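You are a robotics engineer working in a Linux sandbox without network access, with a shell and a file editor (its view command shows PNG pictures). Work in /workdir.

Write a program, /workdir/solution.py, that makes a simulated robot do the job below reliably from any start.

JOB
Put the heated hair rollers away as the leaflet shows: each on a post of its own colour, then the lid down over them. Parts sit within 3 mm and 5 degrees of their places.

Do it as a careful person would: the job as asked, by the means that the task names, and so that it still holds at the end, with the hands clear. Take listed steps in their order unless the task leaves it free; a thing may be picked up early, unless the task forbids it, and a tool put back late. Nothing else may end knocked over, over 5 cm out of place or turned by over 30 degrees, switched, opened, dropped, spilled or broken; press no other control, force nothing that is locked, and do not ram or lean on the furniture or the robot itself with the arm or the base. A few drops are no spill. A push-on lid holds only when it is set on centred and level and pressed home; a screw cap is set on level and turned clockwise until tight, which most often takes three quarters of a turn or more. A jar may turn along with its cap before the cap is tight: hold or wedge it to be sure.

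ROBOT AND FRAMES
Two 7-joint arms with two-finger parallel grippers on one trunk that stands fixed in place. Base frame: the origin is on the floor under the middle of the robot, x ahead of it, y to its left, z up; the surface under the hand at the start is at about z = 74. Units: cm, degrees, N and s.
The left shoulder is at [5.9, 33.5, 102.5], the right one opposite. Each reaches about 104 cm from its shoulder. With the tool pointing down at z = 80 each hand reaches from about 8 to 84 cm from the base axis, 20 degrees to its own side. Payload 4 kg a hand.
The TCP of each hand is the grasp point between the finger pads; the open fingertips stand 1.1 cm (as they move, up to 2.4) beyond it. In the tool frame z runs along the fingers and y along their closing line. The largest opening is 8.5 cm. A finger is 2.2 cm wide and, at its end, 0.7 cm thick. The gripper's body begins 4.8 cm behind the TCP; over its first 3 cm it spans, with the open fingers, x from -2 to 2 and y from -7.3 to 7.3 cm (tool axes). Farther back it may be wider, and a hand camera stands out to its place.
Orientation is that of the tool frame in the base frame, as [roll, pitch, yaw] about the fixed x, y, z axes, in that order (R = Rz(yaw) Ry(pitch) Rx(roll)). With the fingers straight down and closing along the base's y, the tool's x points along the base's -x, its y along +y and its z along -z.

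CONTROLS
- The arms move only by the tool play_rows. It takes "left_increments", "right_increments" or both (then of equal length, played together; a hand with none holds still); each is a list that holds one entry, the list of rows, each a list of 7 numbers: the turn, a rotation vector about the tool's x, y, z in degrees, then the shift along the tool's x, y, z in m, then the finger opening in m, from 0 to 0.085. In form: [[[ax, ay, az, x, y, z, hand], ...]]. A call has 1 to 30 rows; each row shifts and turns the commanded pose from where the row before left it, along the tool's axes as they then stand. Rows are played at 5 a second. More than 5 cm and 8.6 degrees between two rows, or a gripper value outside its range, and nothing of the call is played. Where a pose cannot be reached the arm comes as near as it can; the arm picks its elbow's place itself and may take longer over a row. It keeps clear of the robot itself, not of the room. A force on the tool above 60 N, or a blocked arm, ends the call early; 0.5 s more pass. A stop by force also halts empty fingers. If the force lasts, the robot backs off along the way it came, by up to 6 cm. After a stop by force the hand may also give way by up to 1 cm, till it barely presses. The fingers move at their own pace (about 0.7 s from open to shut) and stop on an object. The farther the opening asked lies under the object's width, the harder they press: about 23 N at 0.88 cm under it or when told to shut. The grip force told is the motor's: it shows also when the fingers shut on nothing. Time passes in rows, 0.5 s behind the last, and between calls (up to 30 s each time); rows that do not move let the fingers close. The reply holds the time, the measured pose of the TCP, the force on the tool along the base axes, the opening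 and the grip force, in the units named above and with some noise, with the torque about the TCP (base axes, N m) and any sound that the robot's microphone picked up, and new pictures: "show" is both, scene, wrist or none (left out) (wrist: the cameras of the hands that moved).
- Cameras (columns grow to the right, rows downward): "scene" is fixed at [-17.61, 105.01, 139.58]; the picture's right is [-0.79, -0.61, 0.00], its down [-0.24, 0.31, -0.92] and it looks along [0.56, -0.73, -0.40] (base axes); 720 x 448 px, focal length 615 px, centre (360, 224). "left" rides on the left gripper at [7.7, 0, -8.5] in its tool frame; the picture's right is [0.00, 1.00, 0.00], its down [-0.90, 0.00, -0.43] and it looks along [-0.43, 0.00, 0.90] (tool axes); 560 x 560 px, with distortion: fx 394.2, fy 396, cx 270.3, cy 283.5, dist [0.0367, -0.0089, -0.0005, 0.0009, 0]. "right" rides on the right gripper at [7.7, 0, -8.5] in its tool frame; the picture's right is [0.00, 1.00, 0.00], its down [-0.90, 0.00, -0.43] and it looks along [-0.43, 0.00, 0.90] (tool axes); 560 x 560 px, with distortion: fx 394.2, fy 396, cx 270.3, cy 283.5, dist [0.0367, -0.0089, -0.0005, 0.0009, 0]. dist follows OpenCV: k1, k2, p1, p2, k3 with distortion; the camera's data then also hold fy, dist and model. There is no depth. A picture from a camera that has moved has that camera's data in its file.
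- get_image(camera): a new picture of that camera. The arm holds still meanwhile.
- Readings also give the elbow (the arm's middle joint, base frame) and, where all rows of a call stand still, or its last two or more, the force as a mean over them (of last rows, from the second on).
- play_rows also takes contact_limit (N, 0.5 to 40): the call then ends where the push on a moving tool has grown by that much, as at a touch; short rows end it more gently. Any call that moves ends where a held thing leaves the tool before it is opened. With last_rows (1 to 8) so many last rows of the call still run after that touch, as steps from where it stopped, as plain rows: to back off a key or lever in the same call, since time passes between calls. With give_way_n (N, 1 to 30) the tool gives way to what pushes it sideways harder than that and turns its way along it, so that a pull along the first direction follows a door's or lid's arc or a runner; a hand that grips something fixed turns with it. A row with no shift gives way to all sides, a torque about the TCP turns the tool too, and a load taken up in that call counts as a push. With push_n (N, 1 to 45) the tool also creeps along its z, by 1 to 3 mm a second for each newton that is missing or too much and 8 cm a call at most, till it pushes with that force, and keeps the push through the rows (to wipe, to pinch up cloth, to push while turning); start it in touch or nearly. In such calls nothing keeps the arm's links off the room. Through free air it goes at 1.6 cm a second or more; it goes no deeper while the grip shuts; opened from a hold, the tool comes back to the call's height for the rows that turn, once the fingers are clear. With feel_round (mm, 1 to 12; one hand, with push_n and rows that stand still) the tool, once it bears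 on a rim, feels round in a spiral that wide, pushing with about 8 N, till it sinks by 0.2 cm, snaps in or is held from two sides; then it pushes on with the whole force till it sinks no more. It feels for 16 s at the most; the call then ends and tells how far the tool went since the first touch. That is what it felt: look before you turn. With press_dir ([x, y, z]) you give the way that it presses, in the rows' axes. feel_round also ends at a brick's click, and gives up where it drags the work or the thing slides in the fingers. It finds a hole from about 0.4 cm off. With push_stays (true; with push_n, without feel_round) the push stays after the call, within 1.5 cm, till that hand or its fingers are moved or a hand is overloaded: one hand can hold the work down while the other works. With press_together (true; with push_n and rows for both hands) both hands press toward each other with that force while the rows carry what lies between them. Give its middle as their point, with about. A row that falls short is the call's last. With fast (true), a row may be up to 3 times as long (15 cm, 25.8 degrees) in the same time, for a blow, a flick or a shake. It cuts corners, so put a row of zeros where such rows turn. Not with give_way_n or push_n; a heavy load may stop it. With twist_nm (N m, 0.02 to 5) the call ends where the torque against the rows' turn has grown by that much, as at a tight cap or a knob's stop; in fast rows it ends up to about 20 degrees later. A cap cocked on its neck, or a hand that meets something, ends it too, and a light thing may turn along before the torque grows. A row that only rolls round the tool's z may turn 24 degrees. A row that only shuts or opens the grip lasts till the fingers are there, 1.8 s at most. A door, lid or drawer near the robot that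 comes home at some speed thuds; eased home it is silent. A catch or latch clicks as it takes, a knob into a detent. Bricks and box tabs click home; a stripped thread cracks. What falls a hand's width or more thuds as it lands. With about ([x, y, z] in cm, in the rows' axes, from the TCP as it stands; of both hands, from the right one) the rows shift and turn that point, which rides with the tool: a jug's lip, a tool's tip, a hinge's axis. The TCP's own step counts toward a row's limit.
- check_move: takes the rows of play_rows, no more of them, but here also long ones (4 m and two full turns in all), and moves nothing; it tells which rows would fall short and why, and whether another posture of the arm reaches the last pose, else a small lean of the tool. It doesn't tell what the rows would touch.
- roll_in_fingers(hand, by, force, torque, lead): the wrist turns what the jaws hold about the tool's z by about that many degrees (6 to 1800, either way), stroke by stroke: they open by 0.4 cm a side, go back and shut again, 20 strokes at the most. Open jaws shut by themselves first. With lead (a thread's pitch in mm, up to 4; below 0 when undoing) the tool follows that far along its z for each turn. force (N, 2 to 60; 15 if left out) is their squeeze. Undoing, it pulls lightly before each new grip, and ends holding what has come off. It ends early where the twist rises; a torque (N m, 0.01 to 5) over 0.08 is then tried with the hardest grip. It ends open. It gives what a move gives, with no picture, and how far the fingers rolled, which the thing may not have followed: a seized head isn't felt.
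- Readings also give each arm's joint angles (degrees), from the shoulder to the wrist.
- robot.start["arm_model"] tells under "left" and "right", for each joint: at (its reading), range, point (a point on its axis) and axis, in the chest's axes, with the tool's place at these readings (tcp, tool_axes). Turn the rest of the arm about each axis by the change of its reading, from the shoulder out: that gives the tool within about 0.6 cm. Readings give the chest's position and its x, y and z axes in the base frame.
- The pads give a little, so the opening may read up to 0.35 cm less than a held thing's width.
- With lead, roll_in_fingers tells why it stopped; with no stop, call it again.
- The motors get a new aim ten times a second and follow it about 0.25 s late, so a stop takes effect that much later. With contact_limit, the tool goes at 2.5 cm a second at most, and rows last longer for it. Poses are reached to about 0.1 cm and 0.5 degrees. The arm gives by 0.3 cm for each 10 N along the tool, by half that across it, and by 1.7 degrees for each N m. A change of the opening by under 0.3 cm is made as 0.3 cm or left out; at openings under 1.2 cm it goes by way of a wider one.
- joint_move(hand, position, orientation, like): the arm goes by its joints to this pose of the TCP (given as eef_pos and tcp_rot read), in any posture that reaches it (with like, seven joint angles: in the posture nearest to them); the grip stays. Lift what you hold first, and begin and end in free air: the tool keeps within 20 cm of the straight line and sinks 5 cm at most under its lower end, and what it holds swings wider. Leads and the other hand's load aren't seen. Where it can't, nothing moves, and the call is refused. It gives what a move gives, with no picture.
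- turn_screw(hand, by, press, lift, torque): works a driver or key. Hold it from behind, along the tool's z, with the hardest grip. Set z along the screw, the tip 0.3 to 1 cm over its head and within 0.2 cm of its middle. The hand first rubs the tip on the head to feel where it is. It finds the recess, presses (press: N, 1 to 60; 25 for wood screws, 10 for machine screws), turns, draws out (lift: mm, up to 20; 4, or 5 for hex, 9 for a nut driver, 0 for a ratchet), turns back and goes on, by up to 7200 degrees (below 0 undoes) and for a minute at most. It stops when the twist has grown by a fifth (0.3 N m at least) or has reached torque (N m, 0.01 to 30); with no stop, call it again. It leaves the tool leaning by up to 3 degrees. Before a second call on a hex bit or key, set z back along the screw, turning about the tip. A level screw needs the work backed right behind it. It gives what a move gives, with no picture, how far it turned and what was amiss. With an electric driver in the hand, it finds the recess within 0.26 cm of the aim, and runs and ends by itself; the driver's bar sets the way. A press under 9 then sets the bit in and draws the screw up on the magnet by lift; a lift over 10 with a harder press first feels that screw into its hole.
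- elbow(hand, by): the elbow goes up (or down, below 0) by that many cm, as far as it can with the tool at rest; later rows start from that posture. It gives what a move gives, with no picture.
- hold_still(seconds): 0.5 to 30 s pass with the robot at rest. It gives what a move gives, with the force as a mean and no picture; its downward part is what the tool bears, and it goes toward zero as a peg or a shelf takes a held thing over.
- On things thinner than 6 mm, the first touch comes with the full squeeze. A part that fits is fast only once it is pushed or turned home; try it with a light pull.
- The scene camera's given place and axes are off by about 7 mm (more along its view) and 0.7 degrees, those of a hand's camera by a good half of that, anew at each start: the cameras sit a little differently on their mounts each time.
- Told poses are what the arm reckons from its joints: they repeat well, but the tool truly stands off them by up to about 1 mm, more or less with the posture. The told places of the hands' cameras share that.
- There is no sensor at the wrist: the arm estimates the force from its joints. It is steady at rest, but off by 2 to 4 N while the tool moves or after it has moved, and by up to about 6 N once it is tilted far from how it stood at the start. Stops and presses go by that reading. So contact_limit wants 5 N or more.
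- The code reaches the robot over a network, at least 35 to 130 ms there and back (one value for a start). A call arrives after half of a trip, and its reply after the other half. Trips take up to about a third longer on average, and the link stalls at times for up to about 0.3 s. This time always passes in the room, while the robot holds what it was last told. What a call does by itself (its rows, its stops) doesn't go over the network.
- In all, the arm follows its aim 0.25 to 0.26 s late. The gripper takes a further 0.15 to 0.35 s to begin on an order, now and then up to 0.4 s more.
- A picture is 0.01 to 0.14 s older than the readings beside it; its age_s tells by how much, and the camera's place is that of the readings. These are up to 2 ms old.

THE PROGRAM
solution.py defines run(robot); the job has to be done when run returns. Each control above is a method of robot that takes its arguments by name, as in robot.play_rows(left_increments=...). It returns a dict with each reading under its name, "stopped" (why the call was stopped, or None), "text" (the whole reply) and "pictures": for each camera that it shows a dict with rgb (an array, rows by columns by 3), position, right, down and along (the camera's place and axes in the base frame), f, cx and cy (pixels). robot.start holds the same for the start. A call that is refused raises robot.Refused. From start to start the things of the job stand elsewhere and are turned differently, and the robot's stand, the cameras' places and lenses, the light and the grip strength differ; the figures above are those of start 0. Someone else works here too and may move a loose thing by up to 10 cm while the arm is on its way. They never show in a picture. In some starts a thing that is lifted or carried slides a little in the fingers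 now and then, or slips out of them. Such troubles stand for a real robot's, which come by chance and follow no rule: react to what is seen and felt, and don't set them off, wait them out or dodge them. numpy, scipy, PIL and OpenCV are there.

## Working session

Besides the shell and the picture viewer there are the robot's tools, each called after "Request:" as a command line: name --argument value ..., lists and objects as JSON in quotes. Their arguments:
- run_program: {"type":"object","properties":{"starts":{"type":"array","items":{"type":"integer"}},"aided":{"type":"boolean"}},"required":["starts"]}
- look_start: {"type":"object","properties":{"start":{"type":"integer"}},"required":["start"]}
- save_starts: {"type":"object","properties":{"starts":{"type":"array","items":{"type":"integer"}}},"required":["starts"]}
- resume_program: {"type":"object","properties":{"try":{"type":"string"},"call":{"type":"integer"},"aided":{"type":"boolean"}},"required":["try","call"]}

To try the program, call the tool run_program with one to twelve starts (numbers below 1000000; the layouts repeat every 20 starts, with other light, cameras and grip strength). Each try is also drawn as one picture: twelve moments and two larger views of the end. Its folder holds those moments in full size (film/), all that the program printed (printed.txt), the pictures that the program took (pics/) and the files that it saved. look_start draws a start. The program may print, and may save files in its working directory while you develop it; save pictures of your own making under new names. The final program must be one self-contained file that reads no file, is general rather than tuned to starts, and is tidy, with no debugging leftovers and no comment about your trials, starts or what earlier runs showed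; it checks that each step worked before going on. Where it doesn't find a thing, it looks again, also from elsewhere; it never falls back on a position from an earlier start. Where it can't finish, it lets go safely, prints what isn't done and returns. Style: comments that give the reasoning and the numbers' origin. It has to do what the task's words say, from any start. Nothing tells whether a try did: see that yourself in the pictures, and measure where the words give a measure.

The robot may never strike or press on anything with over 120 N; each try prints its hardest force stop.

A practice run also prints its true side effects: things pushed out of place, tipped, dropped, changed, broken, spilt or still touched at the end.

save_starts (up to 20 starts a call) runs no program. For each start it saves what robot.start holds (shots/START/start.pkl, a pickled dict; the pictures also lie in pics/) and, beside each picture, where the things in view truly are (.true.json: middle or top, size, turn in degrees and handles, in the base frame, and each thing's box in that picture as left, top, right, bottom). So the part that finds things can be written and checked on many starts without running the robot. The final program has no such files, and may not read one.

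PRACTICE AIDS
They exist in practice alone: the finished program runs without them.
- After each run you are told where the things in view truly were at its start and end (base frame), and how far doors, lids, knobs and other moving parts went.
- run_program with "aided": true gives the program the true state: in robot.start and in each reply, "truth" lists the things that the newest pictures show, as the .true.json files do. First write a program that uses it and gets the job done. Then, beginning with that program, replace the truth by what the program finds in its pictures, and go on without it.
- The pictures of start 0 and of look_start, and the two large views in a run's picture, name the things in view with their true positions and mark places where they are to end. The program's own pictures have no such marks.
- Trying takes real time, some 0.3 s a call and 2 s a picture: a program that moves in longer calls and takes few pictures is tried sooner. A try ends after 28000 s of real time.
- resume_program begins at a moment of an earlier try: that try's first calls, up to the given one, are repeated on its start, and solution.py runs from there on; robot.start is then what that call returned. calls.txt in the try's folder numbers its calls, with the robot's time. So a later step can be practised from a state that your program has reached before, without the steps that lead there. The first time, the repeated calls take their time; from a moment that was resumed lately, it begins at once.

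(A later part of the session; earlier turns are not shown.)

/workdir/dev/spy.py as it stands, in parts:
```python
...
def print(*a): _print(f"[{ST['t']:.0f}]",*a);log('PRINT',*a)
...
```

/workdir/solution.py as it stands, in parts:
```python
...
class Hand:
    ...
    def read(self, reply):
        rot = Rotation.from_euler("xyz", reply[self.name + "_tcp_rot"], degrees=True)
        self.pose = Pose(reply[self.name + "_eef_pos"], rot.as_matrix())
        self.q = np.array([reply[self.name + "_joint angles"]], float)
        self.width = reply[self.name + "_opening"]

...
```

Request:
run_program --starts '[220,226,229,232,234,238]'

```text
start 220: the program ran to its end; ended at 810 s after 474 calls; force stops 0; side effects: none; picture: runs/019_start220/film.png
truly, at the start (base frame, cm): roller heater middle [58.5, 10.0, 79.4], turned -90.0 degrees; large purple roller middle [42.9, -9.4, 77.1], turned 111.0 degrees; large purple roller middle [57.9, -24.1, 78.1], turned -102.0 degrees; large purple roller middle [78.0, -13.7, 78.1], turned -166.0 degrees; large purple roller middle [71.0, 12.8, 78.1], turned -64.0 degrees; medium pink roller middle [43.8, -23.3, 75.5], turned 3.0 degrees; medium pink roller middle [57.4, -14.3, 78.1], turned -90.0 degrees; medium pink roller middle [79.4, -24.0, 78.1], turned -4.0 degrees; medium pink roller middle [58.2, -5.4, 78.1], turned -7.0 degrees; small teal roller middle [51.4, -9.7, 78.1], turned 139.0 degrees; small teal roller middle [46.3, 4.9, 77.1], turned 14.0 degrees; small teal roller middle [64.6, -20.2, 78.1], turned -179.0 degrees; small teal roller middle [66.2, -12.8, 78.1], turned -107.0 degrees; small teal roller middle [71.4, -28.1, 75.1], turned -178.0 degrees; clear roller lid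 middle [60.0, 38.6, 80.3], turned 155.0 degrees; roller board middle [64.0, 10.0, 74.5], turned -90.0 degrees
truly, at the end (base frame, cm): roller heater middle [58.5, 10.0, 79.4], turned -90.0 degrees; large purple roller middle [63.5, 12.8, 82.3], turned 172.0 degrees; large purple roller middle [63.5, 1.7, 82.3], turned -102.0 degrees; large purple roller middle [63.6, 7.3, 82.3], turned -136.0 degrees; large purple roller middle [63.5, 18.3, 82.3], turned -3.0 degrees; medium pink roller middle [58.1, 7.3, 82.3], turned -180.0 degrees; medium pink roller middle [58.1, 1.8, 82.3], turned -150.0 degrees; medium pink roller middle [58.1, 18.2, 82.3], turned 20.0 degrees; medium pink roller middle [58.1, 12.7, 82.3], turned -82.0 degrees; small teal roller middle [53.2, 5.6, 82.3], turned 170.0 degrees; small teal roller middle [53.2, 1.3, 82.3], turned 14.0 degrees; small teal roller middle [53.2, 18.8, 82.3], turned -89.0 degrees; small teal roller middle [53.2, 10.0, 82.3], turned -106.0 degrees; small teal roller middle [53.2, 14.4, 82.3], turned -9.0 degrees; clear roller lid middle [58.5, 10.1, 83.7], turned 90.0 degrees
Done: all rollers are on their posts and the lid is down.

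start 226: the program ran to its end; ended at 1067 s after 622 calls; force stops 0; side effects: none; picture: runs/019_start226/film.png
truly, at the start (base frame, cm): roller heater middle [58.5, 20.0, 79.4], turned -90.0 degrees; large purple roller middle [57.5, -10.1, 78.1], turned -8.0 degrees; large purple roller middle [44.1, 4.5, 77.1], turned -35.0 degrees; large purple roller middle [64.0, -4.3, 78.1], turned -90.0 degrees; large purple roller middle [72.4, 20.8, 78.1], turned -66.0 degrees; medium pink roller middle [43.6, -3.2, 77.1], turned -168.0 degrees; medium pink roller middle [50.7, -18.9, 75.5], turned 4.0 degrees; medium pink roller middle [77.9, -9.5, 78.1], turned 3.0 degrees; medium pink roller middle [65.6, -18.1, 75.5], turned 0.0 degrees; small teal roller middle [51.9, -1.1, 78.1], turned 127.0 degrees; small teal roller middle [53.9, -19.7, 75.1], turned -87.0 degrees; small teal roller middle [61.1, 3.3, 78.1], turned 44.0 degrees; small teal roller middle [73.8, 9.5, 78.1], turned 10.0 degrees; small teal roller middle [76.0, -16.3, 77.1], turned 25.0 degrees; clear roller lid middle [63.9, 54.1, 80.3], turned -109.0 degrees; roller board middle [64.0, 20.0, 74.5], turned -90.0 degrees
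truly, at the end (base frame, cm): roller heater middle [58.5, 20.0, 79.4], turned -90.0 degrees; large purple roller middle [63.5, 28.3, 82.3], turned 166.0 degrees; large purple roller middle [63.5, 22.7, 82.3], turned -35.0 degrees; large purple roller middle [63.5, 11.8, 82.3], turned -90.0 degrees; large purple roller middle [63.5, 17.2, 82.3], turned -155.0 degrees; medium pink roller middle [58.1, 28.3, 82.3], turned 50.0 degrees; medium pink roller middle [58.1, 22.7, 82.3], turned 140.0 degrees; medium pink roller middle [58.1, 11.7, 82.3], turned -25.0 degrees; medium pink roller middle [58.1, 17.3, 82.3], turned 70.0 degrees; small teal roller middle [53.1, 28.8, 82.3], turned -165.0 degrees; small teal roller middle [53.3, 24.4, 82.3], turned 14.0 degrees; small teal roller middle [53.1, 11.2, 82.3], turned -1.0 degrees; small teal roller middle [53.2, 15.7, 82.3], turned -35.0 degrees; small teal roller middle [53.2, 20.1, 82.3], turned 25.0 degrees; clear roller lid middle [58.5, 20.0, 83.7], turned -90.0 degrees
the purple roller has left the fingers; planning anew
the roller does not go over its post; trying again
the pink roller has left the fingers; planning anew
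Done: all rollers are on their posts and the lid is down.

start 229: the program ran to its end; ended at 740 s after 451 calls; force stops 0; side effects: none; picture: runs/019_start229/film.png
truly, at the start (base frame, cm): roller heater middle [62.2, 9.0, 79.4], turned 71.0 degrees; large purple roller middle [44.4, 0.8, 77.1], turned 120.0 degrees; large purple roller middle [57.4, -26.1, 78.1], turned -90.0 degrees; large purple roller middle [73.1, -18.5, 78.1], turned 18.0 degrees; large purple roller middle [78.5, 10.9, 78.1], turned 73.0 degrees; medium pink roller middle [51.1, -33.6, 75.5], turned 0.0 degrees; medium pink roller middle [57.4, -13.9, 78.1], turned 47.0 degrees; medium pink roller middle [79.9, -21.1, 78.1], turned 40.0 degrees; medium pink roller middle [64.3, -25.2, 78.1], turned 93.0 degrees; small teal roller middle [43.8, -5.1, 75.1], turned -94.0 degrees; small teal roller middle [50.2, -20.1, 78.1], turned -108.0 degrees; small teal roller middle [79.4, -26.0, 78.1], turned -39.0 degrees; small teal roller middle [66.1, -13.4, 78.1], turned 169.0 degrees; small teal roller middle [73.7, -31.6, 77.1], turned 61.0 degrees; clear roller lid middle [61.9, 38.9, 80.3], turned -174.0 degrees; roller board middle [64.0, 5.0, 74.5], turned -90.0 degrees
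truly, at the end (base frame, cm): roller heater middle [62.2, 9.0, 79.4], turned 71.0 degrees; large purple roller middle [56.6, 8.0, 82.3], turned 131.0 degrees; large purple roller middle [54.8, 2.9, 82.3], turned -65.0 degrees; large purple roller middle [58.3, 13.3, 82.3], turned 88.0 degrees; large purple roller middle [60.2, 18.5, 82.3], turned 9.0 degrees; medium pink roller middle [63.5, 11.5, 82.3], turned 88.0 degrees; medium pink roller middle [59.8, 1.0, 82.3], turned 103.0 degrees; medium pink roller middle [65.2, 16.7, 82.3], turned -10.0 degrees; medium pink roller middle [61.7, 6.2, 82.3], turned 148.0 degrees; small teal roller middle [70.1, 15.6, 82.3], turned 162.0 degrees; small teal roller middle [68.6, 11.4, 82.3], turned -82.0 degrees; small teal roller middle [65.8, 3.1, 82.3], turned 18.0 degrees; small teal roller middle [67.2, 7.3, 82.3], turned 135.0 degrees; small teal roller middle [64.3, -1.1, 82.3], turned 102.0 degrees; clear roller lid middle [62.1, 9.0, 83.7], turned -109.0 degrees
Done: all rollers are on their posts and the lid is down.

start 232: the program ran to its end; ended at 544 s after 360 calls; force stops 0; side effects: none; picture: runs/019_start232/film.png
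truly, at the start (base frame, cm): roller heater middle [58.5, 10.0, 79.4], turned -90.0 degrees; large purple roller middle [56.7, -23.3, 78.1], turned -150.0 degrees; large purple roller middle [58.0, -14.3, 78.1], turned 82.0 degrees; large purple roller middle [64.0, -14.3, 78.1], turned -90.0 degrees; large purple roller middle [76.7, 2.1, 78.1], turned -53.0 degrees; medium pink roller middle [44.7, -12.9, 77.1], turned 89.0 degrees; medium pink roller middle [43.3, -7.2, 77.1], turned 83.0 degrees; medium pink roller middle [79.7, -19.6, 78.1], turned -46.0 degrees; medium pink roller middle [63.2, -8.5, 78.1], turned 63.0 degrees; small teal roller middle [45.9, 4.6, 77.1], turned -129.0 degrees; small teal roller middle [46.2, -1.8, 77.1], turned -41.0 degrees; small teal roller middle [72.5, -20.0, 78.1], turned 149.0 degrees; small teal roller middle [76.5, -8.6, 78.1], turned 128.0 degrees; small teal roller middle [68.6, -27.0, 77.1], turned -110.0 degrees; clear roller lid middle [64.3, 37.4, 80.3], turned -20.0 degrees; roller board middle [64.0, 10.0, 74.5], turned -90.0 degrees
truly, at the end (base frame, cm): roller heater middle [58.5, 10.0, 79.4], turned -90.0 degrees; large purple roller middle [63.6, 1.8, 82.3], turned -75.0 degrees; large purple roller middle [63.5, 12.7, 82.3], turned 122.0 degrees; large purple roller middle [63.5, 7.2, 82.3], turned -60.0 degrees; large purple roller middle [63.5, 18.3, 82.3], turned -53.0 degrees; medium pink roller middle [58.1, 7.3, 82.3], turned 134.0 degrees; medium pink roller middle [58.1, 18.3, 82.3], turned 157.0 degrees; medium pink roller middle [58.0, 12.8, 82.3], turned -46.0 degrees; medium pink roller middle [58.1, 1.8, 82.3], turned 18.0 degrees; small teal roller middle [53.2, 1.3, 82.3],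 turned -128.0 degrees; small teal roller middle [53.2, 10.1, 82.3], turned -41.0 degrees; small teal roller middle [53.2, 18.8, 82.3], turned -165.0 degrees; small teal roller middle [53.2, 14.4, 82.3], turned 173.0 degrees; small teal roller middle [53.2, 5.6, 82.3], turned -80.0 degrees; clear roller lid middle [58.6, 10.1, 83.7], turned -90.0 degrees
Done: all rollers are on their posts and the lid is down.

start 234: the program ran to its end; ended at 759 s after 457 calls; force stops 0; side effects: none; picture: runs/019_start234/film.png
truly, at the start (base frame, cm): roller heater middle [62.2, 20.3, 79.4], turned -22.0 degrees; large purple roller middle [51.9, -1.7, 78.1], turned -115.0 degrees; large purple roller middle [51.5, -9.7, 78.1], turned -131.0 degrees; large purple roller middle [70.0, -20.4, 75.9], turned -102.0 degrees; large purple roller middle [77.2, 2.5, 78.1], turned -90.0 degrees; medium pink roller middle [43.1, 1.2, 77.1], turned -97.0 degrees; medium pink roller middle [57.4, -4.3, 78.1], turned -90.0 degrees; medium pink roller middle [74.3, -3.0, 78.1], turned -94.0 degrees; medium pink roller middle [69.5, -9.6, 78.1], turned 113.0 degrees; small teal roller middle [57.2, -16.5, 77.1], turned 16.0 degrees; small teal roller middle [44.3, 17.9, 77.1], turned -137.0 degrees; small teal roller middle [78.6, -10.2, 78.1], turned 24.0 degrees; small teal roller middle [64.9, -0.9, 78.1], turned 102.0 degrees; small teal roller middle [58.6, 2.1, 78.1], turned -135.0 degrees; clear roller lid middle [66.5, 50.6, 80.3], turned 34.0 degrees; roller board middle [64.0, 20.0, 74.5], turned -90.0 degrees
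truly, at the end (base frame, cm): roller heater middle [62.2, 20.3, 79.4], turned -22.0 degrees; large purple roller middle [71.7, 21.9, 82.3], turned -91.0 degrees; large purple roller middle [56.3, 28.0, 82.3], turned -153.0 degrees; large purple roller middle [61.4, 26.0, 82.3], turned -21.0 degrees; large purple roller middle [66.5, 24.0, 82.3], turned -86.0 degrees; medium pink roller middle [54.4, 23.0, 82.3], turned -13.0 degrees; medium pink roller middle [64.6, 19.0, 82.3], turned -67.0 degrees; medium pink roller middle [69.7, 16.9, 82.3], turned 21.0 degrees; medium pink roller middle [59.4, 20.9, 82.3], turned 122.0 degrees; small teal roller middle [64.3, 13.8, 82.3], turned -35.0 degrees; small teal roller middle [56.1, 17.0, 82.3], turned -23.0 degrees; small teal roller middle [68.4, 12.1, 82.3], turned 48.0 degrees; small teal roller middle [60.2, 15.4, 82.3], turned 110.0 degrees; small teal roller middle [52.1, 18.6, 82.3], turned -117.0 degrees; clear roller lid middle [62.1, 20.4, 83.7], turned -22.0 degrees
the purple roller has left the fingers; planning anew
Done: all rollers are on their posts and the lid is down.

start 238: the program ran to its end; ended at 540 s after 353 calls; force stops 0; side effects: none; picture: runs/019_start238/film.png
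truly, at the start (base frame, cm): roller heater middle [61.2, 4.7, 79.4], turned 157.0 degrees; large purple roller middle [42.1, -15.9, 77.1], turned 73.0 degrees; large purple roller middle [57.4, -26.1, 78.1], turned -90.0 degrees; large purple roller middle [66.3, -18.6, 78.1], turned -59.0 degrees; large purple roller middle [76.1, -15.6, 78.1], turned 154.0 degrees; medium pink roller middle [50.8, -26.1, 78.1], turned -90.0 degrees; medium pink roller middle [57.4, -19.3, 78.1], turned -90.0 degrees; medium pink roller middle [61.6, -31.6, 77.1], turned -84.0 degrees; medium pink roller middle [79.7, -28.6, 78.1], turned 74.0 degrees; small teal roller middle [48.5, -19.0, 78.1], turned -115.0 degrees; small teal roller middle [52.8, -21.8, 78.1], turned -173.0 degrees; small teal roller middle [58.9, -14.6, 78.1], turned -77.0 degrees; small teal roller middle [70.6, -12.5, 78.1], turned -90.0 degrees; small teal roller middle [74.1, -26.1, 78.1], turned 41.0 degrees; clear roller lid middle [69.3, 31.9, 80.3], turned -83.0 degrees; roller board middle [64.0, 5.0, 74.5], turned -90.0 degrees
truly, at the end (base frame, cm): roller heater middle [61.2, 4.7, 79.4], turned 157.0 degrees; large purple roller middle [51.6, 3.3, 82.3], turned 109.0 degrees; large purple roller middle [56.7, 1.2, 82.3], turned -68.0 degrees; large purple roller middle [61.8, -0.9, 82.3], turned -22.0 degrees; large purple roller middle [66.8, -3.1, 82.3], turned 144.0 degrees; medium pink roller middle [58.8, 6.2, 82.3], turned -98.0 degrees; medium pink roller middle [68.9, 1.8, 82.3], turned -68.0 degrees; medium pink roller middle [53.7, 8.3, 82.3], turned 13.0 degrees; medium pink roller middle [63.8, 4.0, 82.3], turned 51.0 degrees; small teal roller middle [71.4, 6.2, 82.3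], turned -108.0 degrees; small teal roller middle [59.3, 11.3, 82.3], turned -30.0 degrees; small teal roller middle [63.2, 9.6, 82.3], turned -115.0 degrees; small teal roller middle [67.3, 7.8, 82.3], turned -142.0 degrees; small teal roller middle [55.1, 13.1, 82.3], turned 62.0 degrees; clear roller lid middle [61.2, 4.7, 83.7], turned -23.0 degrees
Done: all rollers are on their posts and the lid is down.
```

```bash
cd /workdir && md5sum solution.py && python - <<'EOF'
import cv2,numpy as np,glob
fs=sorted(f for s in (203,205,208,211,213,217,220,226,229,232,234,238) for f in glob.glob(f'runs/*_start{s}/film.png'))
t=[]
for f in fs:
    d=f[:-8];last=sorted(glob.glob(d+'film/*'));im=cv2.imread(f)[400:600,960:1280]
    im=cv2.resize(im,(480,300),interpolation=cv2.INTER_CUBIC);cv2.putText(im,f.split('start')[1][:3],(400,24),0,.8,(0,255,255),2);t.append(im)
print(len(t),last)
while len(t)%3:t.append(t[0]*0)
cv2.imwrite('view/a.jpg',np.vstack([np.hstack(t[i:i+3]) for i in range(0,len(t),3)]))
EOF
```

```text
d83a42c5439b967a9fd0cd33ba817a50  solution.py
12 ['runs/019_start238/film/00_0s.png', 'runs/019_start238/film/01_27s.png', 'runs/019_start238/film/02_57s.png', 'runs/019_start238/film/03_91s.png', 'runs/019_start238/film/04_116s.png', 'runs/019_start238/film/05_149s.png', 'runs/019_start238/film/06_188s.png', 'runs/019_start238/film/07_235s.png', 'runs/019_start238/film/08_292s.png', 'runs/019_start238/film/09_368s.png', 'runs/019_start238/film/10_457s.png', 'runs/019_start238/film/11_540s.png']
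```

```bash
cd /workdir && md5sum solution.py && wc -l solution.py && python3 -c "import ast;ast.parse(open('solution.py').read());print('ok')" && grep -nE "open\(|pickle|truth|imwrite|\.save\(|imread" solution.py | head; ls -la view/a.jpg
```

```text
d83a42c5439b967a9fd0cd33ba817a50  solution.py
1903 solution.py
ok
-rw-r--r-- 1 agent agent 452187 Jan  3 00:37 view/a.jpg
```

View /workdir/view/a.jpg

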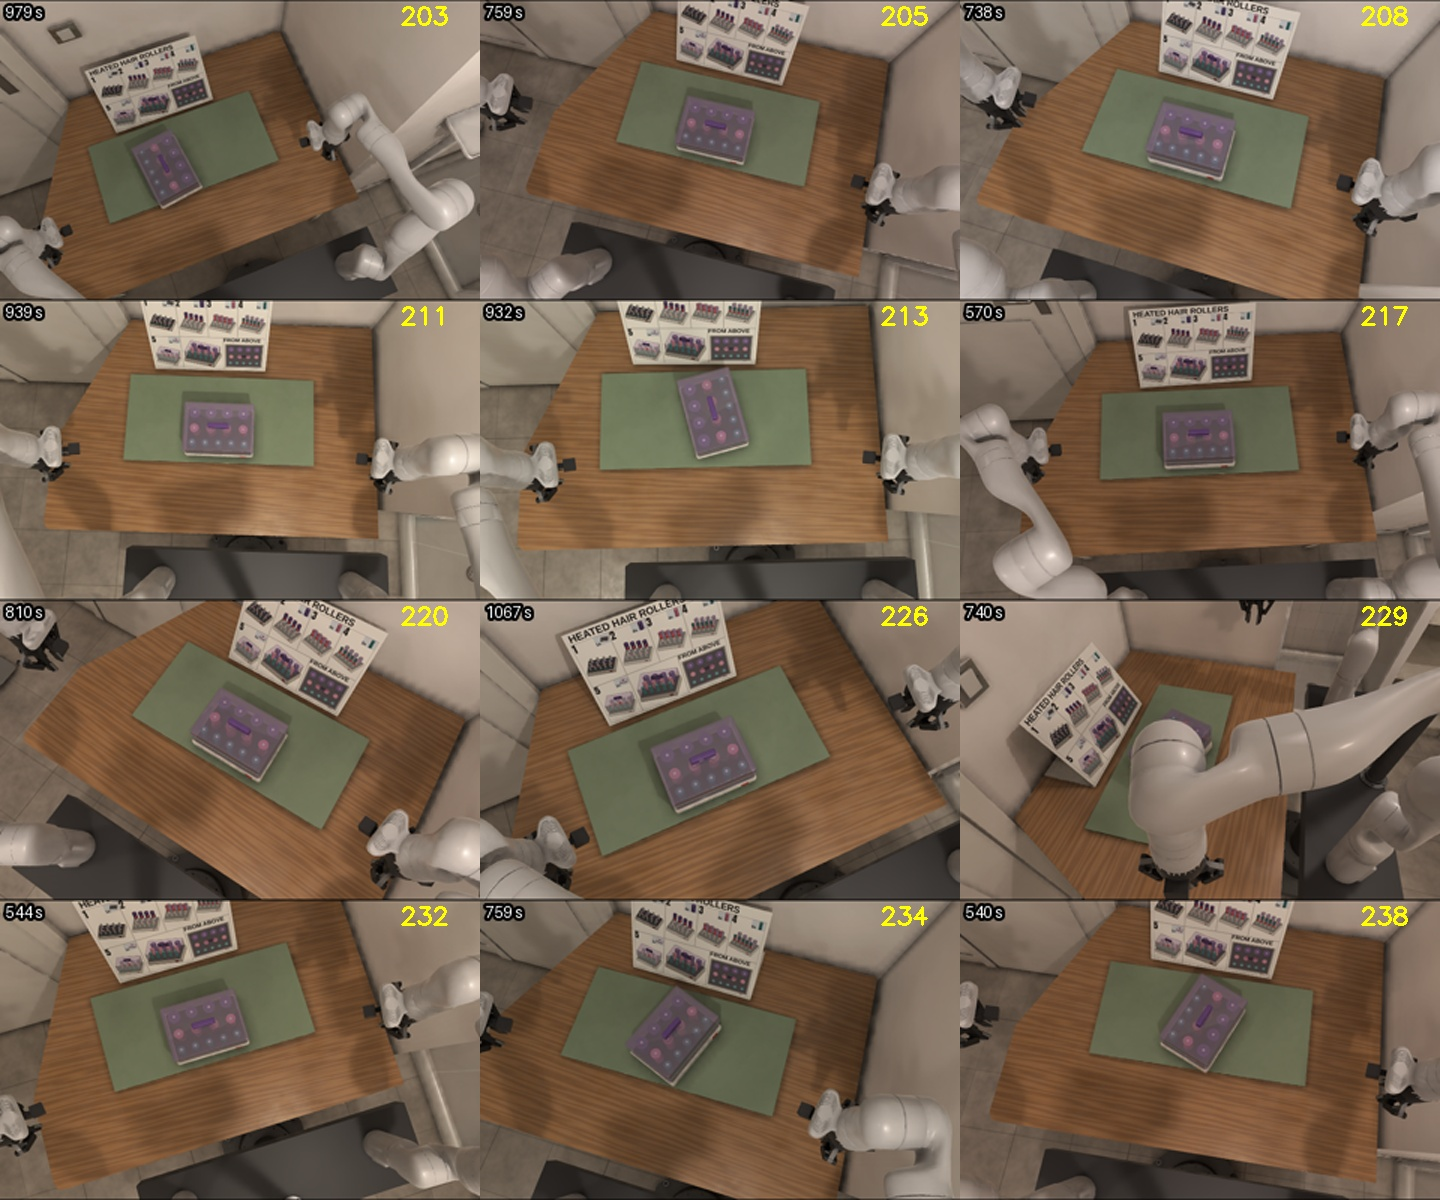

